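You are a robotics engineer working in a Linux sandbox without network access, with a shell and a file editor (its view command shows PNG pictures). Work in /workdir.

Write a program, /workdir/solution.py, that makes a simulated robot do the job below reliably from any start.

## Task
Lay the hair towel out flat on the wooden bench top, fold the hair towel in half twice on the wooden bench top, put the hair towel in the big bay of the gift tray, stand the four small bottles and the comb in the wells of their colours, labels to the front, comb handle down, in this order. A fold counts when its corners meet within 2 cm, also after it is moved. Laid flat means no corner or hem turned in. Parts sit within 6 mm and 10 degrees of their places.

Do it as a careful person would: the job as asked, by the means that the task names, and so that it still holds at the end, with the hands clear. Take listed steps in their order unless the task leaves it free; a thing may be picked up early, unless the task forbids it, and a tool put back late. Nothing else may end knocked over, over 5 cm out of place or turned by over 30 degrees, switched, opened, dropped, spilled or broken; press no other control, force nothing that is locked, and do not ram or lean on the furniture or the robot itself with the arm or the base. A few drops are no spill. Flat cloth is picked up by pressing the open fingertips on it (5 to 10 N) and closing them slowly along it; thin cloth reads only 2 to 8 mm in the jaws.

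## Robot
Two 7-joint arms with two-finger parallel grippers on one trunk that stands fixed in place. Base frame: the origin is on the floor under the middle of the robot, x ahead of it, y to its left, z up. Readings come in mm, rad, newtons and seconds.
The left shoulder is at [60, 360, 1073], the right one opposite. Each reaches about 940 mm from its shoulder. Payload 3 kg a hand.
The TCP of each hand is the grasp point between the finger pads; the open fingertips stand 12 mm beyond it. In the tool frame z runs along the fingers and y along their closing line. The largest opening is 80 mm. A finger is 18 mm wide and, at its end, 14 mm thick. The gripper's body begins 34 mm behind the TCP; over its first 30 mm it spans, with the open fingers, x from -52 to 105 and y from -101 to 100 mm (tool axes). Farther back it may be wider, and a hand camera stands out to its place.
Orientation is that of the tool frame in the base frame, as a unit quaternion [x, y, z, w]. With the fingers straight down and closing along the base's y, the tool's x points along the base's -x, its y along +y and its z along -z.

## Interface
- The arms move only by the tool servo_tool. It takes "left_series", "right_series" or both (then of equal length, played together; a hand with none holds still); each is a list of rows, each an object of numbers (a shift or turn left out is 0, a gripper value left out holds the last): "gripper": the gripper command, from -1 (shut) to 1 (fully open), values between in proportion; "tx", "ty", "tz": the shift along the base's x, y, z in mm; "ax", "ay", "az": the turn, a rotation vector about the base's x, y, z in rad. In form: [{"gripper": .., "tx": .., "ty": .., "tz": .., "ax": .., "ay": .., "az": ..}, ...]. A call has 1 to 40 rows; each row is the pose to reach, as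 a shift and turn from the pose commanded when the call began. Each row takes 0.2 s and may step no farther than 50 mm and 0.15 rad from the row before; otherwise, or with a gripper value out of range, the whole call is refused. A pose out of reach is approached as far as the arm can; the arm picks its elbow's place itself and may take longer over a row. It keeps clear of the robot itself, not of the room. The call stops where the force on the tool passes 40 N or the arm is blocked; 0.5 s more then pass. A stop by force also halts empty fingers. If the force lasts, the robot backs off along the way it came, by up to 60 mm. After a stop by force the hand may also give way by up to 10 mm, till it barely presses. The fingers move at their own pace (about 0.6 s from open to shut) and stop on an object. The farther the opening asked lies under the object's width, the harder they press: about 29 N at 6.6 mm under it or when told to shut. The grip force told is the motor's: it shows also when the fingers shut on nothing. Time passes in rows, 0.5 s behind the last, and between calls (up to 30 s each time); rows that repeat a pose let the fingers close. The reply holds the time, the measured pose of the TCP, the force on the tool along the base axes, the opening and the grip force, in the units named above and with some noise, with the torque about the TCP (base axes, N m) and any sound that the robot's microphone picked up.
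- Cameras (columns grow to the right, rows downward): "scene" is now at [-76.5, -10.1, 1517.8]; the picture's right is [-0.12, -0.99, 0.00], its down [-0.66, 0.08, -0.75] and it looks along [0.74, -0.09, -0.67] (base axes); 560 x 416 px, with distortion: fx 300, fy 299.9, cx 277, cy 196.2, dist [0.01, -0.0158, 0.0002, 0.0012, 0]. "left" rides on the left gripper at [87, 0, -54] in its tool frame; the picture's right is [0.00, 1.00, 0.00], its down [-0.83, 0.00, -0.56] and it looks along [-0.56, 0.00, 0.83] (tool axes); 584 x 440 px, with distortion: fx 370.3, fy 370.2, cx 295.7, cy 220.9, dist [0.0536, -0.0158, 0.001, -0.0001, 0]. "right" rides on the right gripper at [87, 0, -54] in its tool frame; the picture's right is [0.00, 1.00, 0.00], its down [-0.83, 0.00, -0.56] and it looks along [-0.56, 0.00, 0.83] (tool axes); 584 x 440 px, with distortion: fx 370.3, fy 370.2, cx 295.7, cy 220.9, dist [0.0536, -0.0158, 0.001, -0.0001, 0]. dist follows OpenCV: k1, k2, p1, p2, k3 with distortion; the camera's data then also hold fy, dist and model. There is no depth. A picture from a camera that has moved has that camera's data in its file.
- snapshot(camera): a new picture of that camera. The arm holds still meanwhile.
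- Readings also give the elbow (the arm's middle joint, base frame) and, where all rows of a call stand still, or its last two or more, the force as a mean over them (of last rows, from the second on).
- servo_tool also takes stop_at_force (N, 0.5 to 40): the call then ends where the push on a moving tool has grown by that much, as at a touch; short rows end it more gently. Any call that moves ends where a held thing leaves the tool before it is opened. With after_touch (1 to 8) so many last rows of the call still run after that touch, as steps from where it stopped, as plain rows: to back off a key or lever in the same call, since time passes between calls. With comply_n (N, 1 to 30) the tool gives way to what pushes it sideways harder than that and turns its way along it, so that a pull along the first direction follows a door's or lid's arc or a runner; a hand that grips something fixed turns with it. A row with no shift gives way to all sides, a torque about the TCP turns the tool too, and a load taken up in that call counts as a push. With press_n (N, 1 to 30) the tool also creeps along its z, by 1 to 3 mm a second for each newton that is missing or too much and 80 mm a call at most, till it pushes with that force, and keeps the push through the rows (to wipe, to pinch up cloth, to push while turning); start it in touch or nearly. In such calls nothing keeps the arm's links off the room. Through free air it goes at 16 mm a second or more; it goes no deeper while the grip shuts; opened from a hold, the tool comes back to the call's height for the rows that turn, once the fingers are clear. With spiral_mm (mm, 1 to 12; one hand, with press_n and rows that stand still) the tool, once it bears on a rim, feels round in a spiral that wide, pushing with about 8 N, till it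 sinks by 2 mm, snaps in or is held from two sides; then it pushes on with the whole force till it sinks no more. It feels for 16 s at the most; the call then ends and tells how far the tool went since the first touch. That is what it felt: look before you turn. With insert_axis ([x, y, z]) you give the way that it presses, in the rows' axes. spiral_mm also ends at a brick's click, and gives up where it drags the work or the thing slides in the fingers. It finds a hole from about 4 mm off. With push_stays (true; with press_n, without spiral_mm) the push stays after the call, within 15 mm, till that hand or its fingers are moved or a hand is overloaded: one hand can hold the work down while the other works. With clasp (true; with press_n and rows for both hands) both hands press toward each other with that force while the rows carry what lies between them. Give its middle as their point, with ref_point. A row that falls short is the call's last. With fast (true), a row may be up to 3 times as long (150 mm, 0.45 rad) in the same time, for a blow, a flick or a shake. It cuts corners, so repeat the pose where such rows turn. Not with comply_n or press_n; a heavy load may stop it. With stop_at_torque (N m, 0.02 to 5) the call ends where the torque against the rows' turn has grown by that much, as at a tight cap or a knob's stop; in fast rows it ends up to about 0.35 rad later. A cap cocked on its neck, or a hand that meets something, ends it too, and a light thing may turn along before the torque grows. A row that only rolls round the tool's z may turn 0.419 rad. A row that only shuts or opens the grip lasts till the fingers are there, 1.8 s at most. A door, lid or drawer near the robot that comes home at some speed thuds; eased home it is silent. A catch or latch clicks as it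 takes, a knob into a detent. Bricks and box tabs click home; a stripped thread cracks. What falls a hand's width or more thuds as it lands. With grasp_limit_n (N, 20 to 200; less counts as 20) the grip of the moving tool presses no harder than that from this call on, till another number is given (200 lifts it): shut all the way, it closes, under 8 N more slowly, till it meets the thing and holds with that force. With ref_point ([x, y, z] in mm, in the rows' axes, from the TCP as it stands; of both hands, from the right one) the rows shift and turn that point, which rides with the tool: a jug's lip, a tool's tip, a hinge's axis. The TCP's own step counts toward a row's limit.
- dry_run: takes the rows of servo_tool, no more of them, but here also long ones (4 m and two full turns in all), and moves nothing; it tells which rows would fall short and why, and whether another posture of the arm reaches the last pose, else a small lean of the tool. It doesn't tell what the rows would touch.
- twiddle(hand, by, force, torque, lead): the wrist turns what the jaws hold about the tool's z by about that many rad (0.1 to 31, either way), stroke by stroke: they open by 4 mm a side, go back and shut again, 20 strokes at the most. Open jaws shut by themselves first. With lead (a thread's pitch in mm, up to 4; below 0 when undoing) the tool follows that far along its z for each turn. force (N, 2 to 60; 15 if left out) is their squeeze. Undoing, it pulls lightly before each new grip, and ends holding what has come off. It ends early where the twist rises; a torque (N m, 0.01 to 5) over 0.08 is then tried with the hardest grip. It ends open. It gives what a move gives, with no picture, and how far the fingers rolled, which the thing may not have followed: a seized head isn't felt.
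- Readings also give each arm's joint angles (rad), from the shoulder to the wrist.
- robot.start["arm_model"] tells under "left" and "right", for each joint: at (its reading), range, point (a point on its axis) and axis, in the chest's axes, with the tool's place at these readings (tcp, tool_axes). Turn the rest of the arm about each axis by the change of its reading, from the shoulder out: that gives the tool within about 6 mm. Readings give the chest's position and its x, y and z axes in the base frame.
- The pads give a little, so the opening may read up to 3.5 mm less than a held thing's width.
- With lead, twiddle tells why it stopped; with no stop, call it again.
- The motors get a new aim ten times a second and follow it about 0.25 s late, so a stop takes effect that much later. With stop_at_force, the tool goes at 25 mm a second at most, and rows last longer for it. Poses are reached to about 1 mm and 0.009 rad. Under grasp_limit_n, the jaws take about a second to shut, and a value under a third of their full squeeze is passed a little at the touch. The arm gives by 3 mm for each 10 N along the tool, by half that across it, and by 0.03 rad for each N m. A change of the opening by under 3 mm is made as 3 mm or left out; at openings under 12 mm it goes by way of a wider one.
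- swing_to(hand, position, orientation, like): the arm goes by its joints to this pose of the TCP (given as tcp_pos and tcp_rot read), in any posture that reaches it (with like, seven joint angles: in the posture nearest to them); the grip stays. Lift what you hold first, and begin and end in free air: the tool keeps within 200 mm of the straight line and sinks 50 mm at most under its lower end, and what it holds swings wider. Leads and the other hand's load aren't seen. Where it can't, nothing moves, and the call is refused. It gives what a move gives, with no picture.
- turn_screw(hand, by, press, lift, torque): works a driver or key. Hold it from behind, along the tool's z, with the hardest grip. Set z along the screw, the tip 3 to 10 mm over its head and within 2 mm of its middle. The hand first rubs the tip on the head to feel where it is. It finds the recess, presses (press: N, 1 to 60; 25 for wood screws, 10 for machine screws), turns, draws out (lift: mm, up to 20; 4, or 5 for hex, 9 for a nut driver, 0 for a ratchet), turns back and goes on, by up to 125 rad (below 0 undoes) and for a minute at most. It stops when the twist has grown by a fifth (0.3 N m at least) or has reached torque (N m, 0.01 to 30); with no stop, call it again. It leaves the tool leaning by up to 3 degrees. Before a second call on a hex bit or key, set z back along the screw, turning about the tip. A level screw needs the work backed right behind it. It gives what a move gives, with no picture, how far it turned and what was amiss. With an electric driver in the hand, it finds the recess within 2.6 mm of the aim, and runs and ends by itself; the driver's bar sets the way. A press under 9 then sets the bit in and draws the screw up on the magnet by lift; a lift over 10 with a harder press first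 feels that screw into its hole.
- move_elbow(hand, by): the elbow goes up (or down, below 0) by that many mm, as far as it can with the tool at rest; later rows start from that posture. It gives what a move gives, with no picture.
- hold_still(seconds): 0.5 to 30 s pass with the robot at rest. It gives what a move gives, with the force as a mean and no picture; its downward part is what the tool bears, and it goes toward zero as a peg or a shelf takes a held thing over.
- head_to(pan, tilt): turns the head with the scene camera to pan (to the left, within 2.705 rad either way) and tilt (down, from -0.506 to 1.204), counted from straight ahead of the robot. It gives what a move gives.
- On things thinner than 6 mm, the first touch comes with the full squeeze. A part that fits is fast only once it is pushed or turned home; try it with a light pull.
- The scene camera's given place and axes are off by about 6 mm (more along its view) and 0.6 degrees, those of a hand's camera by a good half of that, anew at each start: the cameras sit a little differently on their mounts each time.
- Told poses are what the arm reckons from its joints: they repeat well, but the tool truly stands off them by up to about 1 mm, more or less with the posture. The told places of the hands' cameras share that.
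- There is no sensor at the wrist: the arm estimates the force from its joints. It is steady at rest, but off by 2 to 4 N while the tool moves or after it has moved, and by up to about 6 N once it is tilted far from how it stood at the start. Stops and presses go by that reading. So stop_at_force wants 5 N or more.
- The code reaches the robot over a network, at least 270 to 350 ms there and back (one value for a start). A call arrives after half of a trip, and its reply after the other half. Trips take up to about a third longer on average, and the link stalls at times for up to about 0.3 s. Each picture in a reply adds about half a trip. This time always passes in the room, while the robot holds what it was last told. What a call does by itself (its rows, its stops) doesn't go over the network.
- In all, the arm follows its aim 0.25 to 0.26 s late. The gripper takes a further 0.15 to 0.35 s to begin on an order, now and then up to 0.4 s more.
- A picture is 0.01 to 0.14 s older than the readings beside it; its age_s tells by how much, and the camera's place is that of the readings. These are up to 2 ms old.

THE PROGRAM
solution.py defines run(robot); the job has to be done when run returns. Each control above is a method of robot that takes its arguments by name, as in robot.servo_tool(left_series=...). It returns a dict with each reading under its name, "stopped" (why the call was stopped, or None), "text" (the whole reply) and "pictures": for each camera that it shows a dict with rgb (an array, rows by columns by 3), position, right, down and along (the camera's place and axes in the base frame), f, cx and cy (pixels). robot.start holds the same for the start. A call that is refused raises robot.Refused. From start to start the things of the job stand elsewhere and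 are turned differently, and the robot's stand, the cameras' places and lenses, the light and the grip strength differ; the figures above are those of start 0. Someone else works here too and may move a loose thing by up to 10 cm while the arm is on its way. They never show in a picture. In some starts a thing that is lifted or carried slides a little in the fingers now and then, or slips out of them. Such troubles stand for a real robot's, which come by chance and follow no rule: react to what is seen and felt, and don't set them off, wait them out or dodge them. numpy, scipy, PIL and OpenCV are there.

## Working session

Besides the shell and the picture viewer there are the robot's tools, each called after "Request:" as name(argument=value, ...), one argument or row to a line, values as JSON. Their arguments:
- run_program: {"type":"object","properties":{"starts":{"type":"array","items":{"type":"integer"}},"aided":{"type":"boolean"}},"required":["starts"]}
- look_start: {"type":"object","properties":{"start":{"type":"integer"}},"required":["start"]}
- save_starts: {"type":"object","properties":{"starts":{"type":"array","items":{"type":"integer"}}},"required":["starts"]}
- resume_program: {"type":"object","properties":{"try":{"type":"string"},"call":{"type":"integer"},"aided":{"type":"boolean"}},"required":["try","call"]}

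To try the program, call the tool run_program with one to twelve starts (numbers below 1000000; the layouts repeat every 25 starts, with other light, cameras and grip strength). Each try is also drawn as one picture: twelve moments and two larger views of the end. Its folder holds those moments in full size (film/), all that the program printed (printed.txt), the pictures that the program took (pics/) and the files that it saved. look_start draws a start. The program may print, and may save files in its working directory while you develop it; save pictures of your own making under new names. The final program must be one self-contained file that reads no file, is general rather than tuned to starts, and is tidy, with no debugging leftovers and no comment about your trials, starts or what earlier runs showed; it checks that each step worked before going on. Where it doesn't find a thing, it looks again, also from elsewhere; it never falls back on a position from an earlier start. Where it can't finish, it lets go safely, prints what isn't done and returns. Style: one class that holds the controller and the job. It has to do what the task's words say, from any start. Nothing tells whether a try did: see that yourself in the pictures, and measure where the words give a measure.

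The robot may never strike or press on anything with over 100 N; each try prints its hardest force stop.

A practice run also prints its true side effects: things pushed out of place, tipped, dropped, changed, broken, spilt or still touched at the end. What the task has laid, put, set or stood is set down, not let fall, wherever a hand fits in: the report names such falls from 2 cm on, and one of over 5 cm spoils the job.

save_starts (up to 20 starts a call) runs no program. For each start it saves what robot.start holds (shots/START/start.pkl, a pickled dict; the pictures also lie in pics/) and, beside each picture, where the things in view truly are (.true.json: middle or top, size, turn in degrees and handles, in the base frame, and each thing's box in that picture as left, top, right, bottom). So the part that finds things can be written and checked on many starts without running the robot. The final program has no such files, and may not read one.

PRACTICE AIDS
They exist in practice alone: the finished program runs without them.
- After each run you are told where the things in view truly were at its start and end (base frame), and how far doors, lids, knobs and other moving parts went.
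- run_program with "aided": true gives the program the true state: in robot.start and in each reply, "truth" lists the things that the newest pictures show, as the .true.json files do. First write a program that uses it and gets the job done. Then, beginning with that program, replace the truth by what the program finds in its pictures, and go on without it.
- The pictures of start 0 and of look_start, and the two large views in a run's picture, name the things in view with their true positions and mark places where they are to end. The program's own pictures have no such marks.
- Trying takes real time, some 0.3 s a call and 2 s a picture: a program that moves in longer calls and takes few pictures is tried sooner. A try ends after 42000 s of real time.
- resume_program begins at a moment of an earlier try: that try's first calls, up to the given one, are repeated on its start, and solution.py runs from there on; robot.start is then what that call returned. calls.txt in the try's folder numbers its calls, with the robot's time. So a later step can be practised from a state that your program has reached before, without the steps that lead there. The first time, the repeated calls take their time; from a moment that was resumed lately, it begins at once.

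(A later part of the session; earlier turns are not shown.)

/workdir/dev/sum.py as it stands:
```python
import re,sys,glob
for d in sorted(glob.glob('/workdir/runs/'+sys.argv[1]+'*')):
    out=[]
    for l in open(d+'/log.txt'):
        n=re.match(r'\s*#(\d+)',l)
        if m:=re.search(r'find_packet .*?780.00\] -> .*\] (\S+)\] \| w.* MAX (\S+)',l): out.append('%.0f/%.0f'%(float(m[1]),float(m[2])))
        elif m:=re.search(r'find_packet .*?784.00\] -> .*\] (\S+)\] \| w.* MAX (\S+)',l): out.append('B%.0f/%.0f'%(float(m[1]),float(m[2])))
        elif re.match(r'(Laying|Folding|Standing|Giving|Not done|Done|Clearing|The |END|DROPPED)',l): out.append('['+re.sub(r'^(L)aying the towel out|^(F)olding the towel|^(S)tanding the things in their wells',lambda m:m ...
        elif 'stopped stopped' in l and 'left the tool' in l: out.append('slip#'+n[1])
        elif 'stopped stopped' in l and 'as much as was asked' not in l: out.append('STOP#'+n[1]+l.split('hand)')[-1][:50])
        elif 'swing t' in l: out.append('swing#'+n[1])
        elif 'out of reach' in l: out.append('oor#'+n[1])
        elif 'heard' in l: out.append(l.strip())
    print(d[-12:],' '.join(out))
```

Request:
run_program(
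  starts=[640,645,650,656,657,658,659,660,661,662,663,664],
  aided=true,
)

```text
start 640: the program ran to its end; ended at 1279 s after 612 calls; force stops 0; side effects: none; picture: runs/055_start640/film.png
truly, at the start (base frame, mm): hair towel middle [699.0, 66.0, 808.0], its own corners [[813.0, 77.0, 783.0], [681.0, 40.0, 783.0], [641.0, 178.0, 783.0], [701.0, -11.0, 784.0]], 20% lying open; wooden bench top top [770.0, -150.0, 780.0], turned -90.0 degrees; big bay of the gift tray top [667.0, -240.0, 784.0], turned -90.0 degrees; mini shampoo middle [621.0, -594.0, 833.0], turned -147.0 degrees; mini conditioner middle [628.0, -495.0, 841.0], turned -105.0 degrees; hair oil middle [722.0, -413.0, 821.0], turned 44.0 degrees; hair serum middle [568.0, -515.0, 833.0], turned -90.0 degrees; comb middle [568.0, -459.0, 855.0], turned -90.0 degrees; kit board middle [600.0, -455.0, 795.0], turned -90.0 degrees; gift tray middle [705.0, -240.0, 798.0], turned -90.0 degrees
truly, at the end (base frame, mm): hair towel middle [703.0, 74.0, 801.0], its own corners [[811.0, 81.0, 783.0], [692.0, 60.0, 783.0], [623.0, 202.0, 785.0], [754.0, -41.0, 783.0]], 25% lying open; wooden bench top top [770.0, -150.0, 780.0], turned -90.0 degrees; big bay of the gift tray top [667.0, -239.0, 784.0], turned -90.0 degrees; mini shampoo middle [834.0, -163.0, 837.0], turned -89.0 degrees; mini conditioner middle [834.0, -212.0, 837.0], turned -91.0 degrees; hair oil middle [834.0, -256.0, 825.0], turned -1.0 degrees; hair serum middle [833.0, -291.0, 829.0], turned -179.0 degrees; comb middle [831.0, -325.0, 852.0], turned -180.0 degrees; kit board middle [600.0, -455.0, 795.0], turned -90.0 degrees
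truly, parts that move: flip lid turns from 0 (shut) to 165 (open) degrees: 0 at the start, 0 to 0 on the way, 0 at the end; flip lid turns from 0 (shut) to 165 (open) degrees: 0 at the start, 0 to 0 on the way, 0 at the end; flip lid turns from 0 (shut) to 165 (open) degrees: 0 at the start, 0 to 0 on the way, 0 at the end; flip lid turns from 0 (shut) to 165 (open) degrees: 0 at the start, 0 to 0 on the way, 0 at the end

start 645: the program ran to its end; ended at 1032 s after 493 calls; force stops 0; side effects: none; picture: runs/055_start645/film.png
truly, at the start (base frame, mm): hair towel middle [653.0, 89.0, 809.0], its own corners [[763.0, 129.0, 783.0], [631.0, 70.0, 785.0], [559.0, 177.0, 783.0], [672.0, 5.0, 783.0]], 21% lying open; wooden bench top top [770.0, -150.0, 780.0], turned -90.0 degrees; big bay of the gift tray top [667.0, -240.0, 784.0], turned -90.0 degrees; mini shampoo middle [646.0, -390.0, 841.0], turned -140.0 degrees; mini conditioner middle [628.0, -495.0, 841.0], turned -105.0 degrees; hair oil middle [587.0, -391.0, 829.0], turned 60.0 degrees; hair serum middle [568.0, -515.0, 833.0], turned -90.0 degrees; comb middle [568.0, -459.0, 855.0], turned -90.0 degrees; kit board middle [600.0, -455.0, 795.0], turned -90.0 degrees; gift tray middle [705.0, -240.0, 798.0], turned -90.0 degrees
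truly, at the end (base frame, mm): hair towel middle [652.0, 92.0, 804.0], its own corners [[763.0, 130.0, 783.0], [630.0, 75.0, 784.0], [547.0, 180.0, 784.0], [682.0, -11.0, 783.0]], 23% lying open; wooden bench top top [770.0, -150.0, 780.0], turned -90.0 degrees; big bay of the gift tray top [667.0, -241.0, 784.0], turned -90.0 degrees; mini shampoo middle [833.0, -165.0, 837.0], turned -90.0 degrees; mini conditioner middle [834.0, -213.0, 837.0], turned -90.0 degrees; hair oil middle [833.0, -258.0, 825.0], turned 179.0 degrees; hair serum middle [833.0, -292.0, 829.0], turned 178.0 degrees; comb middle [836.0, -327.0, 852.0], turned 0.0 degrees; kit board middle [600.0, -455.0, 795.0], turned -90.0 degrees
truly, parts that move: flip lid turns from 0 (shut) to 165 (open) degrees: 0 at the start, 0 to 0 on the way, 0 at the end; flip lid turns from 0 (shut) to 165 (open) degrees: 0 at the start, 0 to 0 on the way, 0 at the end; flip lid turns from 0 (shut) to 165 (open) degrees: 0 at the start, 0 to 0 on the way, 0 at the end; flip lid turns from 0 (shut) to 165 (open) degrees: 0 at the start, 0 to 0 on the way, 0 at the end

start 650: the program ran to its end; ended at 700 s after 346 calls; force stops 0; side effects: none; picture: runs/055_start650/film.png
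truly, at the start (base frame, mm): hair towel middle [697.0, -17.0, 808.0], its own corners [[811.0, -5.0, 783.0], [679.0, -41.0, 783.0], [643.0, 95.0, 783.0], [702.0, -101.0, 783.0]], 21% lying open; wooden bench top top [770.0, -250.0, 780.0], turned -90.0 degrees; big bay of the gift tray top [667.0, -340.0, 784.0], turned -90.0 degrees; mini shampoo middle [574.0, -681.0, 833.0], turned 14.0 degrees; mini conditioner middle [628.0, -595.0, 841.0], turned -105.0 degrees; hair oil middle [719.0, -581.0, 821.0], turned 129.0 degrees; hair serum middle [568.0, -615.0, 833.0], turned -90.0 degrees; comb middle [568.0, -559.0, 855.0], turned -90.0 degrees
truly, at the end (base frame, mm): hair towel middle [695.0, -19.0, 805.0], its own corners [[811.0, -5.0, 783.0], [681.0, -39.0, 783.0], [627.0, 100.0, 783.0], [704.0, -111.0, 783.0]], 22% lying open; wooden bench top top [770.0, -250.0, 780.0], turned -90.0 degrees; big bay of the gift tray top [666.0, -340.0, 784.0], turned -90.0 degrees; mini shampoo middle [832.0, -263.0, 837.0], turned -90.0 degrees; mini conditioner middle [832.0, -312.0, 837.0], turned -91.0 degrees; hair oil middle [832.0, -357.0, 825.0], turned -179.0 degrees; hair serum middle [833.0, -392.0, 829.0], turned -180.0 degrees; comb middle [830.0, -426.0, 852.0], turned -180.0 degrees; kit board middle [600.0, -555.0, 795.0], turned -90.0 degrees
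truly, parts that move: flip lid turns from 0 (shut) to 165 (open) degrees: 0 at the start, 0 to 0 on the way, 0 at the end; flip lid turns from 0 (shut) to 165 (open) degrees: 0 at the start, 0 to 0 on the way, 0 at the end; flip lid turns from 0 (shut) to 165 (open) degrees: 0 at the start, 0 to 0 on the way, 0 at the end; flip lid turns from 0 (shut) to 165 (open) degrees: 0 at the start, 0 to 0 on the way, 0 at the end

start 656: the program ran to its end; ended at 1006 s after 492 calls; force stops 0; side effects: none; picture: runs/055_start656/film.png
truly, at the start (base frame, mm): hair towel middle [662.0, 118.0, 810.0], its own corners [[776.0, 137.0, 783.0], [636.0, 98.0, 783.0], [599.0, 229.0, 783.0], [671.0, 43.0, 785.0]], 20% lying open; wooden bench top top [770.0, -150.0, 780.0], turned -90.0 degrees; big bay of the gift tray top [667.0, -240.0, 784.0], turned -90.0 degrees; mini shampoo middle [692.0, -577.0, 833.0], turned 156.0 degrees; mini conditioner middle [628.0, -495.0, 841.0], turned -105.0 degrees; hair oil middle [636.0, -614.0, 821.0], turned 7.0 degrees; hair serum middle [568.0, -515.0, 833.0], turned -90.0 degrees; comb middle [568.0, -459.0, 855.0], turned -90.0 degrees; kit board middle [600.0, -455.0, 795.0], turned -90.0 degrees; gift tray middle [705.0, -240.0, 798.0], turned -90.0 degrees
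truly, at the end (base frame, mm): hair towel middle [660.0, 114.0, 804.0], its own corners [[776.0, 137.0, 783.0], [639.0, 101.0, 783.0], [598.0, 229.0, 784.0], [680.0, 17.0, 783.0]], 22% lying open; wooden bench top top [770.0, -150.0, 780.0], turned -90.0 degrees; big bay of the gift tray top [668.0, -240.0, 784.0], turned -90.0 degrees; mini shampoo middle [834.0, -166.0, 837.0], turned -89.0 degrees; mini conditioner middle [834.0, -213.0, 837.0], turned -90.0 degrees; hair oil middle [834.0, -258.0, 825.0], turned 177.0 degrees; hair serum middle [834.0, -292.0, 829.0], turned 180.0 degrees; comb middle [838.0, -327.0, 851.0], turned -1.0 degrees; kit board middle [599.0, -455.0, 795.0], turned -90.0 degrees
truly, parts that move: flip lid turns from 0 (shut) to 165 (open) degrees: 0 at the start, 0 to 0 on the way, 0 at the end; flip lid turns from 0 (shut) to 165 (open) degrees: 0 at the start, 0 to 0 on the way, 0 at the end; flip lid turns from 0 (shut) to 165 (open) degrees: 0 at the start, 0 to 0 on the way, 0 at the end; flip lid turns from 0 (shut) to 165 (open) degrees: 0 at the start, 0 to 0 on the way, 0 at the end; flip lid turns from 0 (shut) to 165 (open) degrees: 0 at the start, 0 to 0 on the way, 0 at the end

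start 657: the program ran to its end; ended at 1535 s after 718 calls; force stops 0; side effects: none; picture: runs/055_start657/film.png
truly, at the start (base frame, mm): hair towel middle [720.0, 80.0, 810.0], its own corners [[822.0, 130.0, 783.0], [700.0, 52.0, 783.0], [613.0, 145.0, 783.0], [844.0, 68.0, 787.0]], 19% lying open; wooden bench top top [770.0, -150.0, 780.0], turned -90.0 degrees; big bay of the gift tray top [667.0, -240.0, 784.0], turned -90.0 degrees; mini shampoo middle [641.0, -613.0, 798.0], turned 2.0 degrees; mini conditioner middle [624.0, -493.0, 841.0], turned -105.0 degrees; hair oil middle [734.0, -442.0, 821.0], turned -175.0 degrees; hair serum middle [564.0, -512.0, 833.0], turned -90.0 degrees; comb middle [564.0, -456.0, 855.0], turned -90.0 degrees; kit board middle [596.0, -452.0, 795.0], turned -90.0 degrees; gift tray middle [705.0, -240.0, 798.0], turned -90.0 degrees
truly, at the end (base frame, mm): hair towel middle [723.0, 77.0, 802.0], its own corners [[822.0, 131.0, 783.0], [706.0, 59.0, 783.0], [576.0, 121.0, 790.0], [856.0, 63.0, 784.0]], 23% lying open; wooden bench top top [770.0, -150.0, 780.0], turned -90.0 degrees; big bay of the gift tray top [668.0, -240.0, 784.0], turned -90.0 degrees; mini shampoo middle [833.0, -164.0, 837.0], turned -91.0 degrees; mini conditioner middle [834.0, -212.0, 837.0], turned -90.0 degrees; hair oil middle [834.0, -258.0, 825.0], turned 2.0 degrees; hair serum middle [833.0, -292.0, 829.0], turned -178.0 degrees; comb middle [831.0, -326.0, 852.0], turned 180.0 degrees; kit board middle [595.0, -452.0, 795.0], turned -90.0 degrees
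truly, parts that move: flip lid turns from 0 (shut) to 165 (open) degrees: 0 at the start, 0 to 0 on the way, 0 at the end; flip lid turns from 0 (shut) to 165 (open) degrees: 0 at the start, 0 to 0 on the way, 0 at the end; flip lid turns from 0 (shut) to 165 (open) degrees: 0 at the start, 0 to 0 on the way, 0 at the end; flip lid turns from 0 (shut) to 165 (open) degrees: 0 at the start, 0 to 0 on the way, 0 at the end; top drawer unit drawer slides from 0 (shut) to 455 (open) mm: 0 at the start, 0 to 0 on the way, 0 at the end; flip lid turns from 0 (shut) to 165 (open) degrees: 0 at the start, 0 to 0 on the way, 0 at the end; kitchen scale tare button slides from 0 (shut) to 2 (open) mm: -0 at the start, -0 to -0 on the way, -0 at the end

start 658: the program ran to its end; ended at 811 s after 397 calls; force stops 0; side effects: none; picture: runs/055_start658/film.png
truly, at the start (base frame, mm): hair towel middle [724.0, 82.0, 808.0], its own corners [[823.0, 142.0, 783.0], [706.0, 57.0, 783.0], [607.0, 134.0, 783.0], [854.0, 64.0, 792.0]], 20% lying open; wooden bench top top [770.0, -150.0, 780.0], turned -90.0 degrees; big bay of the gift tray top [667.0, -240.0, 784.0], turned -90.0 degrees; mini shampoo middle [715.0, -447.0, 833.0], turned 54.0 degrees; mini conditioner middle [628.0, -495.0, 841.0], turned -105.0 degrees; hair oil middle [589.0, -618.0, 821.0], turned 5.0 degrees; hair serum middle [568.0, -515.0, 833.0], turned -90.0 degrees; comb middle [568.0, -459.0, 855.0], turned -90.0 degrees
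truly, at the end (base frame, mm): hair towel middle [722.0, 76.0, 803.0], its own corners [[823.0, 142.0, 783.0], [706.0, 58.0, 783.0], [585.0, 129.0, 786.0], [852.0, 65.0, 790.0]], 24% lying open; wooden bench top top [770.0, -150.0, 780.0], turned -90.0 degrees; big bay of the gift tray top [667.0, -240.0, 784.0], turned -90.0 degrees; mini shampoo middle [832.0, -165.0, 837.0], turned -89.0 degrees; mini conditioner middle [832.0, -213.0, 837.0], turned -92.0 degrees; hair oil middle [832.0, -258.0, 825.0], turned -179.0 degrees; hair serum middle [832.0, -293.0, 829.0], turned -180.0 degrees; comb middle [835.0, -326.0, 852.0], turned 0.0 degrees; kit board middle [600.0, -455.0, 795.0], turned -90.0 degrees
truly, parts that move: flip lid turns from 0 (shut) to 165 (open) degrees: 0 at the start, 0 to 0 on the way, 0 at the end; flip lid turns from 0 (shut) to 165 (open) degrees: 0 at the start, 0 to 0 on the way, 0 at the end; flip lid turns from 0 (shut) to 165 (open) degrees: 0 at the start, 0 to 0 on the way, 0 at the end; flip lid turns from 0 (shut) to 165 (open) degrees: 0 at the start, 0 to 0 on the way, 0 at the end; flip lid turns from 0 (shut) to 165 (open) degrees: 0 at the start, 0 to 0 on the way, 0 at the end

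start 659: the program ran to its end; ended at 2051 s after 914 calls; force stops 0; side effects: none; picture: runs/055_start659/film.png
truly, at the start (base frame, mm): hair towel middle [693.0, 22.0, 809.0], its own corners [[798.0, 66.0, 783.0], [670.0, -3.0, 783.0], [585.0, 88.0, 784.0], [820.0, 14.0, 786.0]], 19% lying open; wooden bench top top [770.0, -200.0, 780.0], turned -90.0 degrees; big bay of the gift tray top [667.0, -290.0, 784.0], turned -90.0 degrees; mini shampoo middle [757.0, -608.0, 833.0], turned -112.0 degrees; mini conditioner middle [628.0, -545.0, 841.0], turned -105.0 degrees; hair oil middle [697.0, -524.0, 821.0], turned 74.0 degrees; hair serum middle [568.0, -565.0, 833.0], turned -90.0 degrees; comb middle [568.0, -509.0, 855.0], turned -90.0 degrees
truly, at the end (base frame, mm): hair towel middle [704.0, 31.0, 801.0], its own corners [[794.0, 71.0, 783.0], [680.0, 35.0, 783.0], [569.0, 98.0, 787.0], [836.0, 1.0, 787.0]], 25% lying open; wooden bench top top [770.0, -200.0, 780.0], turned -90.0 degrees; big bay of the gift tray top [668.0, -290.0, 784.0], turned -90.0 degrees; mini shampoo middle [834.0, -213.0, 837.0], turned -90.0 degrees; mini conditioner middle [834.0, -262.0, 837.0], turned -91.0 degrees; hair oil middle [834.0, -306.0, 825.0], turned 0.0 degrees; hair serum middle [835.0, -341.0, 829.0], turned 1.0 degrees; comb middle [839.0, -375.0, 852.0], turned 0.0 degrees; kit board middle [600.0, -505.0, 795.0], turned -90.0 degrees
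truly, parts that move: flip lid turns from 0 (shut) to 165 (open) degrees: 0 at the start, 0 to 0 on the way, 0 at the end; flip lid turns from 0 (shut) to 165 (open) degrees: 0 at the start, 0 to 0 on the way, 0 at the end; flip lid turns from 0 (shut) to 165 (open) degrees: 0 at the start, 0 to 0 on the way, 0 at the end; flip lid turns from 0 (shut) to 165 (open) degrees: 0 at the start, 0 to 0 on the way, 0 at the end; flip lid turns from 0 (shut) to 165 (open) degrees: 0 at the start, 0 to 0 on the way, 0 at the end; kitchen scale tare button slides from 0 (shut) to 2 (open) mm: -0 at the start, -0 to -0 on the way, -0 at the end

start 660: the program ran to its end; ended at 818 s after 414 calls; force stops 0; side effects: none; picture: runs/055_start660/film.png
truly, at the start (base frame, mm): hair towel middle [636.0, 121.0, 810.0], its own corners [[750.0, 140.0, 783.0], [610.0, 101.0, 783.0], [573.0, 232.0, 783.0], [645.0, 46.0, 785.0]], 21% lying open; wooden bench top top [770.0, -150.0, 780.0], turned -90.0 degrees; big bay of the gift tray top [667.0, -240.0, 784.0], turned -90.0 degrees; mini shampoo middle [642.0, -385.0, 841.0], turned -7.0 degrees; mini conditioner middle [628.0, -495.0, 841.0], turned -105.0 degrees; hair oil middle [744.0, -498.0, 821.0], turned -136.0 degrees; hair serum middle [568.0, -515.0, 833.0], turned -90.0 degrees; comb middle [568.0, -459.0, 855.0], turned -90.0 degrees; kit board middle [600.0, -455.0, 795.0], turned -90.0 degrees; gift tray middle [705.0, -240.0, 798.0], turned -90.0 degrees
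truly, at the end (base frame, mm): hair towel middle [635.0, 118.0, 806.0], its own corners [[750.0, 140.0, 783.0], [611.0, 102.0, 783.0], [571.0, 233.0, 786.0], [658.0, 18.0, 783.0]], 22% lying open; wooden bench top top [770.0, -150.0, 780.0], turned -90.0 degrees; big bay of the gift tray top [667.0, -239.0, 784.0], turned -90.0 degrees; mini shampoo middle [834.0, -163.0, 837.0], turned -90.0 degrees; mini conditioner middle [833.0, -211.0, 837.0], turned -90.0 degrees; hair oil middle [833.0, -256.0, 825.0], turned 179.0 degrees; hair serum middle [833.0, -291.0, 829.0], turned -180.0 degrees; comb middle [830.0, -324.0, 852.0], turned 180.0 degrees; kit board middle [600.0, -455.0, 795.0], turned -90.0 degrees
truly, parts that move: flip lid turns from 0 (shut) to 165 (open) degrees: 0 at the start, 0 to 0 on the way, 0 at the end; flip lid turns from 0 (shut) to 165 (open) degrees: 0 at the start, 0 to 0 on the way, 0 at the end; flip lid turns from 0 (shut) to 165 (open) degrees: 0 at the start, 0 to 0 on the way, 0 at the end; flip lid turns from 0 (shut) to 165 (open) degrees: 0 at the start, 0 to 0 on the way, 0 at the end; flip lid turns from 0 (shut) to 165 (open) degrees: 0 at the start, 0 to 0 on the way, 0 at the end

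start 661: the program ran to its end; ended at 850 s after 435 calls; force stops 1, the hardest at 40 N; side effects: none; picture: runs/055_start661/film.png
truly, at the start (base frame, mm): hair towel middle [707.0, 35.0, 810.0], its own corners [[792.0, 109.0, 783.0], [692.0, 6.0, 785.0], [581.0, 74.0, 783.0], [835.0, 66.0, 797.0]], 19% lying open; wooden bench top top [770.0, -250.0, 780.0], turned -90.0 degrees; big bay of the gift tray top [667.0, -340.0, 784.0], turned -90.0 degrees; mini shampoo middle [538.0, -685.0, 833.0], turned 69.0 degrees; mini conditioner middle [628.0, -595.0, 841.0], turned -105.0 degrees; hair oil middle [749.0, -615.0, 821.0], turned 132.0 degrees; hair serum middle [568.0, -615.0, 833.0], turned -90.0 degrees; comb middle [568.0, -559.0, 855.0], turned -90.0 degrees; kit board middle [600.0, -555.0, 795.0], turned -90.0 degrees
truly, at the end (base frame, mm): hair towel middle [706.0, 35.0, 808.0], its own corners [[792.0, 109.0, 783.0], [692.0, 6.0, 785.0], [567.0, 72.0, 784.0], [837.0, 65.0, 798.0]], 20% lying open; wooden bench top top [770.0, -250.0, 780.0], turned -90.0 degrees; big bay of the gift tray top [664.0, -327.0, 784.0], turned -92.0 degrees; mini shampoo middle [834.0, -259.0, 837.0], turned -94.0 degrees; mini conditioner middle [831.0, -307.0, 837.0], turned -92.0 degrees; hair oil middle [829.0, -351.0, 825.0], turned 177.0 degrees; hair serum middle [828.0, -386.0, 829.0], turned 177.0 degrees; comb middle [823.0, -419.0, 852.0], turned 178.0 degrees; kit board middle [599.0, -555.0, 795.0], turned -90.0 degrees
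truly, parts that move: flip lid turns from 0 (shut) to 165 (open) degrees: 0 at the start, 0 to 0 on the way, 0 at the end; flip lid turns from 0 (shut) to 165 (open) degrees: 0 at the start, 0 to 0 on the way, 0 at the end; flip lid turns from 0 (shut) to 165 (open) degrees: 0 at the start, 0 to 0 on the way, 0 at the end; flip lid turns from 0 (shut) to 165 (open) degrees: 0 at the start, 0 to 0 on the way, 0 at the end

start 662: the program ran to its end; ended at 1584 s after 745 calls; force stops 2, the hardest at 40 N; side effects: none; picture: runs/055_start662/film.png
truly, at the start (base frame, mm): hair towel middle [694.0, 206.0, 809.0], its own corners [[791.0, 265.0, 783.0], [675.0, 179.0, 783.0], [582.0, 262.0, 783.0], [820.0, 197.0, 790.0]], 19% lying open; wooden bench top top [770.0, -50.0, 780.0], turned -90.0 degrees; big bay of the gift tray top [667.0, -140.0, 784.0], turned -90.0 degrees; mini shampoo middle [721.0, -360.0, 833.0], turned -141.0 degrees; mini conditioner middle [628.0, -395.0, 841.0], turned -105.0 degrees; hair oil middle [616.0, -285.0, 829.0], turned 165.0 degrees; hair serum middle [568.0, -415.0, 833.0], turned -90.0 degrees; comb middle [568.0, -359.0, 855.0], turned -90.0 degrees; kit board middle [600.0, -355.0, 795.0], turned -90.0 degrees; gift tray middle [705.0, -140.0, 798.0], turned -90.0 degrees
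truly, at the end (base frame, mm): hair towel middle [693.0, 200.0, 803.0], its own corners [[792.0, 265.0, 783.0], [678.0, 180.0, 784.0], [556.0, 248.0, 786.0], [823.0, 193.0, 791.0]], 22% lying open; wooden bench top top [770.0, -50.0, 780.0], turned -90.0 degrees; big bay of the gift tray top [668.0, -138.0, 784.0], turned -90.0 degrees; mini shampoo middle [834.0, -62.0, 837.0], turned -89.0 degrees; mini conditioner middle [834.0, -110.0, 837.0], turned -90.0 degrees; hair oil middle [834.0, -155.0, 825.0], turned -180.0 degrees; hair serum middle [834.0, -189.0, 829.0], turned 180.0 degrees; comb middle [837.0, -224.0, 851.0], turned 0.0 degrees; kit board middle [601.0, -357.0, 795.0], turned -90.0 degrees
truly, parts that move: flip lid turns from 0 (shut) to 165 (open) degrees: 0 at the start, 0 to 0 on the way, 0 at the end; flip lid turns from 0 (shut) to 165 (open) degrees: 0 at the start, 0 to 0 on the way, 0 at the end; flip lid turns from 0 (shut) to 165 (open) degrees: 0 at the start, 0 to 0 on the way, 0 at the end; flip lid turns from 0 (shut) to 165 (open) degrees: 0 at the start, 0 to 0 on the way, 0 at the end; flip lid turns from 0 (shut) to 165 (open) degrees: 0 at the start, 0 to 0 on the way, 0 at the end

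start 663: the program ran to its end; ended at 987 s after 499 calls; force stops 0; side effects: none; picture: runs/055_start663/film.png
truly, at the start (base frame, mm): hair towel middle [658.0, 52.0, 803.0], its own corners [[772.0, 98.0, 783.0], [638.0, 38.0, 785.0], [567.0, 146.0, 784.0], [727.0, -64.0, 784.0]], 24% lying open; wooden bench top top [770.0, -150.0, 780.0], turned -90.0 degrees; big bay of the gift tray top [667.0, -240.0, 784.0], turned -90.0 degrees; mini shampoo middle [763.0, -448.0, 833.0], turned -107.0 degrees; mini conditioner middle [628.0, -495.0, 841.0], turned -105.0 degrees; hair oil middle [604.0, -593.0, 821.0], turned -2.0 degrees; hair serum middle [568.0, -515.0, 833.0], turned -90.0 degrees; comb middle [568.0, -459.0, 855.0], turned -90.0 degrees; kit board middle [600.0, -455.0, 795.0], turned -90.0 degrees; gift tray middle [705.0, -240.0, 798.0], turned -90.0 degrees
truly, at the end (base frame, mm): hair towel middle [660.0, 72.0, 799.0], its own corners [[773.0, 98.0, 783.0], [642.0, 70.0, 785.0], [552.0, 171.0, 787.0], [696.0, -67.0, 783.0]], 27% lying open; wooden bench top top [770.0, -150.0, 780.0], turned -90.0 degrees; big bay of the gift tray top [667.0, -239.0, 784.0], turned -90.0 degrees; mini shampoo middle [833.0, -162.0, 837.0], turned -91.0 degrees; mini conditioner middle [832.0, -211.0, 837.0], turned -91.0 degrees; hair oil middle [833.0, -255.0, 825.0], turned 1.0 degrees; hair serum middle [833.0, -290.0, 829.0], turned -180.0 degrees; comb middle [838.0, -324.0, 852.0], turned 0.0 degrees; kit board middle [600.0, -455.0, 795.0], turned -90.0 degrees
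truly, parts that move: flip lid turns from 0 (shut) to 165 (open) degrees: 0 at the start, 0 to 0 on the way, 0 at the end; flip lid turns from 0 (shut) to 165 (open) degrees: 0 at the start, 0 to 0 on the way, 0 at the end; flip lid turns from 0 (shut) to 165 (open) degrees: 0 at the start, 0 to 0 on the way, 0 at the end; flip lid turns from 0 (shut) to 165 (open) degrees: 0 at the start, 0 to 0 on the way, 0 at the end; flip lid turns from 0 (shut) to 165 (open) degrees: 0 at the start, 0 to 0 on the way, 0 at the end

start 664: the program ran to its end; ended at 945 s after 465 calls; force stops 0; side effects: none; picture: runs/055_start664/film.png
truly, at the start (base frame, mm): hair towel middle [720.0, 21.0, 810.0], its own corners [[825.0, 66.0, 783.0], [696.0, -3.0, 784.0], [613.0, 92.0, 784.0], [845.0, -1.0, 783.0]], 19% lying open; wooden bench top top [770.0, -250.0, 780.0], turned -90.0 degrees; big bay of the gift tray top [667.0, -340.0, 784.0], turned -90.0 degrees; mini shampoo middle [583.0, -699.0, 833.0], turned 94.0 degrees; mini conditioner middle [628.0, -595.0, 841.0], turned -105.0 degrees; hair oil middle [658.0, -494.0, 829.0], turned -117.0 degrees; hair serum middle [568.0, -615.0, 833.0], turned -90.0 degrees; comb middle [568.0, -559.0, 855.0], turned -90.0 degrees; kit board middle [600.0, -555.0, 795.0], turned -90.0 degrees; gift tray middle [705.0, -340.0, 798.0], turned -90.0 degrees
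truly, at the end (base frame, mm): hair towel middle [720.0, 20.0, 808.0], its own corners [[825.0, 66.0, 783.0], [696.0, -3.0, 784.0], [606.0, 94.0, 784.0], [845.0, 3.0, 784.0]], 20% lying open; wooden bench top top [770.0, -250.0, 780.0], turned -90.0 degrees; big bay of the gift tray top [667.0, -340.0, 784.0], turned -90.0 degrees; mini shampoo middle [834.0, -265.0, 837.0], turned -91.0 degrees; mini conditioner middle [834.0, -314.0, 837.0], turned -90.0 degrees; hair oil middle [833.0, -358.0, 825.0], turned 0.0 degrees; hair serum middle [833.0, -392.0, 829.0], turned -180.0 degrees; comb middle [830.0, -425.0, 852.0], turned 180.0 degrees; kit board middle [600.0, -555.0, 795.0], turned -90.0 degrees
truly, parts that move: flip lid turns from 0 (shut) to 165 (open) degrees: 0 at the start, 0 to 0 on the way, 0 at the end; flip lid turns from 0 (shut) to 165 (open) degrees: 0 at the start, 0 to 0 on the way, 0 at the end; flip lid turns from 0 (shut) to 165 (open) degrees: 0 at the start, 0 to 0 on the way, 0 at the end; flip lid turns from 0 (shut) to 165 (open) degrees: 0 at the start, 0 to 0 on the way, 0 at the end
```

```bash
cd /workdir; python3 dev/sum.py 055 | sed 's/stopped in row . (right hand): the force on the tool changed by as/FORCE/g; s/\[S: dropped for practice.\]//g; s/ | T \[[^]]*\] z[0-9.]* y[-0-9.]*//g' | cut -c1-1100
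```

```text
055_start640 [S: the hair oil has slid in the fingers.] slip#119 [S: stopped in row 3 (right hand): the held thing left the tool; the co] swing#158 [DROPPED at [717.7, -379.6, 937.8]]  [S: FORCE ] [S: the fingers missed the comb.] [S: the fingers missed the comb.] [END 411 [] t3] [DROPPED at [742.7, -366.6, 952.2]] [END 470 [] t0] [DROPPED at [708.0, -387.6, 938.0]] [S: FORCE ] [S: FORCE ] [END 611 [] t1]
055_start645 [S: the shampoo is not where it was.] [S: the shampoo is not where it was.] [DROPPED at [641.3, -414.5, 937.8]]  [END 304 [] t1] [DROPPED at [748.4, -368.1, 939.7]] [END 405 [] t1] [DROPPED at [747.3, -368.3, 939.6]] [END 492 [] t0]
055_start650 [DROPPED at [642.3, -514.4, 938.0]]  [END 227 [] t5] [DROPPED at [792.2, -441.5, 940.8]] [END 286 [] t1] [DROPPED at [693.4, -492.1, 938.1]] [END 345 [] t0]
055_start656 [DROPPED at [641.6, -415.7, 938.7]]  [S: the comb does not go in.] [END 276 [] t0] [DROPPED at [725.1, -379.8, 939.6]] [S: the comb is not where it was.] [END 355 [] t1] [DROPPED at [760.5, -360.9, 941.1]] [S: the comb has slid in the fingers.] [END 491 [] t0]
055_start657 [DROPPED at [695.4, -386.5, 937.9]]  [S: the comb does not go in.] [S: the comb does not go in.] [S: the comb does not go in.] [S: FORCE ] [S: the fingers missed the comb.] swing#497 oor#506 [S: the right hand fell short of [642.  19. 817.].] swing#510 [END 568 [] t1] [DROPPED at [775.9, -353.7, 940.5]] [END 658 [] t0] [DROPPED at [690.6, -391.1, 938.5]] [END 717 [] t0]
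055_start658 swing#17 [DROPPED at [641.8, -416.6, 938.4]]  [S: the comb is not where it was.] [END 250 [] t3] [DROPPED at [766.8, -356.6, 952.4]] [END 337 [] t3] [DROPPED at [793.1, -340.5, 952.1]] [END 396 [] t1]
055_start659 swing#17 slip#38 [S: stopped in row 3 (right hand): the held thing left the tool; the co] [DROPPED at [641.9, -464.5, 937.7]]  [S: FORCE ] [S: FORCE ] [S: FORCE ] [S: FORCE ] [S: the fingers missed the comb.] [S: FORCE ] [S: FORCE ] [S: the fingers missed the comb.] [END 568 [] t1] slip#577 [END again failed stopped in row 8 (right hand): the held thing left th] [S: the comb does not go in.] slip#682 [S: stopped in row 3 (right hand): the held thing left the tool; the co] [END 764 [] t0] [DROPPED at [713.3, -434.4, 938.1]] [S: the comb is not where it was.] [S: the comb has slid in the fingers.] slip#844 [END 913 [] t0]
055_start660 [DROPPED at [754.0, -359.8, 940.3]]  [END 227 [] t0] [DROPPED at [707.8, -387.7, 938.0]] [END 326 [] t0] [DROPPED at [718.2, -381.4, 938.0]] [END 413 [] t0]
055_start661 [DROPPED at [623.8, -522.7, 937.9]]  [END 236 [] t1] [DROPPED at [710.7, -483.7, 937.9]] [END 331 [] t0] [DROPPED at [759.8, -454.6, 938.9]] [S: the comb is not where it was.] [S: the comb is not where it was.] STOP#399: the force on the tool passed its limit at 40 N ( [END 434 [] t0]
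055_start662 [DROPPED at [748.4, -267.3, 952.5]]  [S: FORCE ] [S: FORCE ] swing#192 [END 294 [] t0] [DROPPED at [749.3, -264.6, 953.0]] [S: FORCE ] swing#326 [S: FORCE ] swing#349 STOP#366: the force on the tool passed its limit at 40 N ( [S: stopped in row 13 (right hand): the force on the tool passed its li] swing#370 STOP#414: the force on the tool passed its limit at 40 N ( slip#415 [S: stopped in row 3 (right hand): the held thing left the tool; the co] swing#420 oor#425 oor#449 [S: the right hand fell short of [631. 120. 834.].] swing#457 slip#502 [S: stopped in row 3 (right hand): the held thing left the tool; the co] slip#550 [S: stopped in row 3 (right hand): the held thing left the tool; the co] [END 619 [] t0] [DROPPED at [761.4, -259.7, 952.6]] slip#675 #675 heard: thud [S: stopped in row 4 (right hand): the held thing left the tool; the co] [END 744 [] t0]
055_start663 [DROPPED at [715.8, -379.0, 938.2]]  [S: the comb does not go in.] [S: the comb does not go in.] [S: the comb is not where it was.] [END 380 [] t0] [DROPPED at [792.8, -342.5, 939.5]] [END 439 [] t0] [DROPPED at [724.6, -376.8, 937.7]] [END 498 [] t1]
055_start664 [DROPPED at [678.7, -497.7, 937.4]]  [END 226 [] t0] [DROPPED at [716.5, -479.9, 937.1]] [END 313 [] t1] [DROPPED at [783.2, -450.9, 940.5]] [S: the comb is not where it was.] [S: the comb is not where it was.] [S: the comb is not where it was.] [END 464 [] t1]
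```

```bash
cd /workdir && f(){ grep -A600 DROPPED runs/055_start$1/log.txt | grep -v "traysupport\|measure_tray\|twist\|inspect s\|inspect h\|inspect cond\|not kept\|search\|^#[0-9]* t" | cut -c1-205; }; f 657 | sed -n 1,42p; echo ======; f 661 | grep -B14 -A12 "40 N" | head -44
```

```text
DROPPED at [695.4, -386.5, 937.9]
Standing the things in their wells: dropped for practice.
  inspect comb [680.5, -395.0, 783.7] [57.2, 2.9, -0.0] 0.44 0.76 0.00 0.00 | T [748.0, -395.0] z780.0 y-87.0 t90
  inspect comb [680.5, -395.0, 783.9] [57.2, 2.9, 0.0] -177.10 0.78 0.00 0.00 | T [748.0, -395.0] z780.0 y-87.0 t90
PLAN comb 209.84 18.00 [9.0, 0.0, 45.0] [[725.5, -392.7, 792.9] 2.92 [0.0, 0.0] None] [[680.8, -27.4, 792.0] 135.00 [0.0, 0.0] None]
  hover comb [-0.3, -0.7, -0.0] 0.53 0.81 | T [748.0, -395.0] z780.0 y-87.0 t90
  shut 17.00 18.00 34.00 [0.2, -0.5, 0.4]
  held comb [0.1, -1.3, -0.9] [0.0, -0.2, -0.3] 0.43 slid [-2.1, -1.3, -2.5] [0.0, -0.2, 0.7] 0.38 [680.6, -394.2, 830.9] 17.00 | T [748.0, -395.0] z827.0 y-87.0 t90
  held comb [0.5, -0.8, -1.3] [0.1, -0.1, -0.1] 0.40 slid [-1.3, -1.6, -3.1] [0.1, -0.3, 1.5] 0.36 [677.2, -344.0, 831.3] 17.00 | T [739.0, -316.0] z827.0 y-62.0 t90
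   #207 stopped stopped in row 20 (right hand): the force on the tool changed by as much as was asked; the commanded pose now 
  inspect comb [712.7, -60.6, 784.6] [-41.1, 39.8, 2.6] -44.55 0.64 0.00 0.00 | T [667.0, -11.0] z780.0 y46.0 t88
  inspect comb [712.4, -60.4, 784.9] [-41.3, 39.6, 3.3] -44.16 0.65 0.00 0.00 | T [667.0, -11.0] z780.0 y46.0 t88
PLAN comb 58.42 24.60 [5.6, 3.3, 112.3] [[634.0, 19.3, 796.9] 136.25 [24.7, -23.7] None] [[836.7, -331.3, 896.3] 89.96 [0.0, 52.5] None]
  hover comb [-0.0, 1.5, 0.1] 0.31 0.98 | T [667.0, -11.0] z780.0 y46.0 t88
  shut 24.10 24.60 34.10 [2.4, 0.0, 0.5]
  held comb [-0.2, 0.0, -3.2] [0.3, 0.3, -0.4] 0.27 slid [-0.4, 0.1, -3.6] [0.3, 0.3, 0.1] 0.29 [712.7, -60.4, 837.1] 24.10 | T [667.0, -12.0] z832.0 y46.0 t88
  held comb [-0.2, 0.9, -2.7] [0.3, 0.3, 0.1] 0.40 slid [-0.6, 1.4, -2.6] [0.3, 0.1, 0.6] 0.44 [742.6, -125.1, 840.4] 24.10 | T [702.0, -76.0] z834.0 y37.0 t73
  held comb [-0.1, 2.6, 0.0] [0.4, -0.1, -0.0] 0.37 slid [0.1, 0.6, -8.0] [0.3, 0.6, -0.0] 0.23 [833.0, -325.3, 819.7] 24.10 | T [837.0, -325.0] z820.0 y-9.0 t1
  tray [833.3, -324.5, 784.0] 0.39
   #233 stopped stopped in row 10 (right hand): the force on the tool changed by as much as was asked; the commanded pose now 
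  down [0.2, 1.0, 21.6] [-0.70 0.80 1.90]
  held comb [0.1, 0.1, -0.0] [-0.0, -0.1, 0.0] 0.42 slid [0.1, -0.4, -5.7] [-0.0, -0.1, 0.0] 0.24 [833.0, -324.8, 820.0] 24.10 | T [836.0, -327.0] z820.0 y-9.0 t1
  tray [833.5, -325.2, 784.0] 0.37
   #236 stopped stopped in row 10 (right hand): the force on the tool changed by as much as was asked; the commanded pose now 
  down [1.2, 2.0, 21.6] [-2.00 0.70 3.00]
  held comb [0.0, 0.4, 0.0] [0.0, -0.3, -0.0] 0.41 slid [0.1, -0.6, -5.3] [0.0, -0.2, 0.0] 0.25 [833.9, -325.2, 820.1] 24.10 | T [836.0, -327.0] z820.0 y-9.0 t1
  tray [833.4, -325.3, 784.0] 0.39
   #239 stopped stopped in row 9 (right hand): the force on the tool changed by as much as was asked; the commanded pose now l
  down [-0.3, -0.2, 24.2] [-1.80 0.60 2.50]
  held comb [-0.4, 0.2, 0.0] [0.0, -0.1, -0.0] 0.44 slid [-0.3, -0.6, -4.7] [0.0, 0.1, -0.0] 0.27 [833.0, -325.2, 819.7] 24.10 | T [836.0, -327.0] z819.0 y-9.0 t1
  tray [833.3, -324.2, 784.0] 0.39
   #242 stopped stopped in row 10 (right hand): the force on the tool changed by as much as was asked; the commanded pose now 
  down [0.7, 4.4, 24.4] [-1.40 -0.30 2.30]
  held comb [0.2, 0.2, -0.0] [-0.0, -0.1, 0.0] 0.42 slid [0.2, -0.7, -4.3] [-0.0, 0.0, -0.0] 0.26 [833.4, -324.9, 819.8] 24.10 | T [836.0, -327.0] z819.0 y-9.0 t2
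  tray [833.3, -325.0, 784.0] 0.42
   #245 stopped stopped in row 9 (right hand): the force on the tool changed by as much as was asked; the commanded pose now l
  down [0.7, -2.8, 24.1] [-1.80 -0.40 2.40]
Standing the things in their wells: the comb does not go in.
  inspect comb [713.2, -60.6, 784.0] [-41.7, 39.2, 2.6] -43.89 0.68 0.00 0.00 | T [667.0, -13.0] z780.0 y46.0 t87
PLAN comb 60.15 24.60 [6.9, 3.3, 112.3] [[633.9, 18.5, 796.0] 136.74 [25.4, -23.9] None] [[837.0, -332.4, 896.3] 90.04 [-0.0, 52.5] None]
  hover comb [-1.2, 0.8, 0.1] 0.41 1.00 | T [667.0, -13.0] z780.0 y46.0 t87
  shut 24.30 24.60 34.00 [3.0, 0.5, -0.1]
======
  shut 6.00 6.00 39.80 [0.3, 0.1, -0.6]
DROPPED at [759.8, -454.6, 938.9]
  inspect comb [731.9, -516.3, 782.7] [-49.1, -28.6, 7.6] 30.39 0.44 0.00 0.00 | T [674.0, -547.0] z780.0 y121.0 t85
  inspect comb [732.4, -516.3, 782.5] [-49.1, -28.5, 7.8] 30.26 0.43 0.00 0.00 | T [674.0, -547.0] z780.0 y121.0 t85
PLAN comb 57.32 24.60 [0.0, 3.3, 124.0] [[624.5, -575.1, 799.3] 30.13 [19.2, 11.1] None] [[822.3, -419.8, 908.0] 87.47 [-2.7, -59.9] None]
  hover comb [0.8, -0.1, -0.1] 0.08 1.00 | T [674.0, -547.0] z780.0 y121.0 t85
Standing the things in their wells: the comb is not where it was.
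  inspect comb [732.0, -516.4, 783.1] [-49.1, -28.5, 7.7] 30.11 0.41 0.00 0.00 | T [674.0, -547.0] z780.0 y121.0 t85
PLAN comb 57.41 24.60 [0.0, 3.3, 124.0] [[624.0, -575.1, 799.8] 30.11 [19.3, 11.2] None] [[822.1, -419.6, 908.0] 87.38 [-2.7, -59.9] None]
  hover comb [0.1, -0.5, 0.0] 0.06 1.00 | T [674.0, -547.0] z780.0 y121.0 t85
Standing the things in their wells: the comb is not where it was.
  inspect comb [731.4, -516.3, 783.3] [-49.0, -28.7, 7.5] 30.10 0.45 0.00 0.00 | T [674.0, -547.0] z780.0 y121.0 t85
PLAN comb 57.42 24.60 [0.0, 3.3, 124.0] [[623.7, -575.6, 799.5] 30.36 [19.4, 11.4] None] [[822.3, -419.7, 908.0] 87.45 [-2.7, -59.9] None]
  hover comb [1.4, 0.1, -0.2] 0.07 1.00 | T [674.0, -547.0] z780.0 y121.0 t85
   #399 stopped stopped in row 3 (right hand): the force on the tool passed its limit at 40 N (the readings are from after the
  shut 24.00 24.60 40.10 [2.9, -0.7, -0.1]
  held comb [1.3, -2.0, 1.4] [-0.7, 1.2, -0.0] 0.00 slid [0.0, -2.9, -3.0] [-0.5, 0.7, -0.9] 0.00 [731.6, -516.9, 836.9] 24.00 | T [673.0, -547.0] z833.0 y121.0 t85
  held comb [-0.1, -0.3, -0.5] [-0.1, 0.4, 0.3] 0.00 slid [2.5, 2.1, -1.9] [-0.2, -1.3, -1.7] 0.00 [775.9, -459.8, 840.1] 24.00 | T [729.0, -495.0] z832.0 y140.0 t62
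  held comb [-0.3, -0.5, -0.0] [0.3, -0.4, -0.0] 0.00 slid [-0.3, -0.5, -6.4] [0.2, -0.3, -0.0] 0.00 [825.7, -419.6, 820.2] 24.00 | T [822.0, -423.0] z819.0 y178.0 t2
  tray [828.8, -419.9, 784.0] 0.47
  down [-1.8, 0.1, 1.1] [2.00 3.00 3.30]
  inspect comb [826.6, -419.8, 784.0] [-0.7, 0.4, 57.3] 87.03 0.60 0.00 0.00 | T [823.0, -419.0] z784.0 y178.0 t0
  inspect comb [826.3, -419.7, 784.0] [-0.5, 0.3, 57.3] 87.23 0.60 0.00 0.00 | T [823.0, -419.0] z784.0 y178.0 t0
END 434 [] | T [823.0, -419.0] z784.0 y178.0 t0
```

```bash
cd /workdir && f(){ grep -A600 DROPPED runs/055_start$1/log.txt | grep -v "traysupport\|measure_tray\|inspect s\|inspect h\|inspect cond\|not kept\|search\|^#[0-9]* t" | cut -c1-205; }; f 662 | grep -B9 -A3 "passed its limit at 40 N (the readings are from after the$" | head -44; echo =====; f 659 | grep -v twist | sed -n 1,26p
```

```text
  drag [640.4, -330.1, 807.6] [640.7, -330.6, 806.4] 90.0 [110.1, -11.7, -0.0] [-4.20 -1.10 6.70] | T [628.0, -349.0] z788.0 y-42.0 t90
  dragged [710.5, -337.9, 801.9] [-3.00 -0.40 2.60]
   #391 twist right servo_tool [1.192, 0.476, -1.066, 1.515, 0.438, 1.569, 0.099] [630.7, -137.0, 1124.6] [194.0, -219.1, 1334.9]
   #393 twist right servo_tool [0.691, 0.707, -0.731, 1.347, 0.464, 1.262, -1.627] [766.9, -234.5, 1020.5] [289.0, -242.0, 1274.0]
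   #399 twist right servo_tool [1.461, 0.124, -1.62, 1.728, 0.086, 1.682, -0.18] [562.8, -407.4, 1188.5] [146.1, -334.0, 1387.1]
  inspect comb [725.5, -319.5, 784.0] [-51.7, -23.6, 7.5] -155.56 0.43 0.00 0.00 | T [665.0, -352.0] z779.0 y-67.0 t84
  inspect comb [725.6, -319.6, 784.2] [-51.7, -23.6, 7.5] -155.43 0.42 0.00 0.00 | T [665.0, -352.0] z779.0 y-67.0 t84
PLAN comb 181.03 24.60 [0.0, 3.3, 112.0] [[626.0, -368.8, 798.9] 24.58 [-6.8, -3.1] None] [[631.3, 120.1, 783.0] -45.00 [0.0, 0.0] None]
  hover comb [1.3, -0.1, -0.2] 0.16 0.83 | T [665.0, -352.0] z779.0 y-67.0 t84
   #414 stopped stopped in row 1 (right hand): the force on the tool passed its limit at 40 N (the readings are from after the
  shut 23.80 24.60 43.70 [-2.6, 0.7, 0.7]
   #415 stopped stopped in row 3 (right hand): the held thing left the tool; the commanded pose is now the measured one
Standing the things in their wells: stopped in row 3 (right hand): the held thing left the tool; the commanded pose is now the measured one.
=====
DROPPED at [641.9, -464.5, 937.7]
Standing the things in their wells: dropped for practice.
  inspect comb [605.1, -504.2, 803.3] [53.5, 19.1, -7.7] -160.40 0.43 0.00 0.00 | T [669.0, -479.0] z779.0 y110.0 t96
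  inspect comb [604.7, -504.0, 803.5] [53.6, 18.8, -7.6] -160.31 0.43 0.00 0.00 | T [669.0, -479.0] z779.0 y110.0 t96
PLAN comb 188.70 24.60 [-7.3, 3.3, 111.0] [[708.4, -464.0, 796.0] 19.38 [-7.2, -2.6] None] [[632.1, -32.4, 790.3] 135.00 [0.0, 0.0] None]
  hover comb [-0.7, -1.1, 0.1] 0.33 0.87 | T [669.0, -479.0] z779.0 y110.0 t96
  shut 23.80 24.60 32.30 [-0.4, 0.7, 1.2]
  held comb [-0.1, -1.5, -4.1] [-0.1, 0.8, 1.3] 0.27 slid [0.3, -1.5, -4.2] [-0.2, 0.8, 0.7] 0.25 [604.0, -503.6, 847.5] 23.80 | T [668.0, -478.0] z824.0 y110.0 t96
  held comb [0.8, -1.6, -3.8] [-0.3, 0.6, 1.5] 0.27 slid [1.0, -1.7, -3.8] [-0.4, 0.6, 0.6] 0.25 [609.6, -462.7, 845.7] 23.80 | T [662.0, -418.0] z827.0 y129.0 t94
   #232 stopped stopped in row 13 (right hand): the force on the tool changed by as much as was asked; the commanded pose now 
  inspect comb [713.5, -103.0, 785.9] [-41.5, 39.4, 2.3] -44.10 0.35 0.00 0.00 | T [664.0, -59.0] z779.0 y-136.0 t83
  inspect comb [712.6, -101.9, 783.9] [-40.6, 39.4, 9.1] 136.33 0.64 0.00 0.00 | T [664.0, -59.0] z779.0 y-136.0 t83
PLAN comb 46.85 24.60 [0.0, 3.3, 112.0] [[631.0, -27.3, 801.6] 135.89 [31.1, -30.3] None] [[831.0, -374.7, 896.0] 90.06 [-0.0, 37.5] None]
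  hover comb [0.3, 1.4, 0.1] 0.26 0.91 | T [664.0, -59.0] z779.0 y-136.0 t83
   #249 stopped stopped in row 2 (right hand): the force on the tool changed by as much as was asked; the commanded pose now l
Standing the things in their wells: stopped in row 2 (right hand): the force on the tool changed by as much as was asked; the commanded pose now lies on the row's line, as far along as the tool got.
  inspect comb [713.4, -101.8, 783.1] [-40.0, 40.4, 7.2] 135.14 0.69 0.00 0.00 | T [663.0, -58.0] z779.0 y-136.0 t83
PLAN comb 50.46 24.60 [0.0, 3.3, 112.0] [[632.9, -25.1, 797.1] 134.70 [26.6, -26.9] None] [[830.9, -374.9, 896.0] 90.07 [-0.1, 45.0] None]
  hover comb [-0.6, 0.2, 0.1] 0.54 0.91 | T [664.0, -58.0] z780.0 y-136.0 t84
   #270 stopped stopped in row 2 (right hand): the force on the tool changed by as much as was asked; the commanded pose now l
Standing the things in their wells: stopped in row 2 (right hand): the force on the tool changed by as much as was asked; the commanded pose now lies on the row's line, as far along as the tool got.
  inspect comb [714.0, -103.1, 784.1] [-40.0, 40.6, 6.3] 134.68 0.65 0.00 0.00 | T [664.0, -59.0] z779.0 y-136.0 t84
PLAN comb 65.99 24.60 [0.0, 3.3, 124.0] [[625.2, -17.6, 797.7] -45.44 [16.6, -16.9] None] [[837.6, -375.0, 908.0] 90.02 [0.0, -60.0] None]
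  hover comb [-3.4, 2.0, 0.4] 0.09 1.00 | T [664.0, -58.0] z780.0 y-136.0 t84
   #291 stopped stopped in row 2 (right hand): the force on the tool changed by as much as was asked; the commanded pose now l
Standing the things in their wells: stopped in row 2 (right hand): the force on the tool changed by as much as was asked; the commanded pose now lies on the row's line, as far along as the tool got.
```

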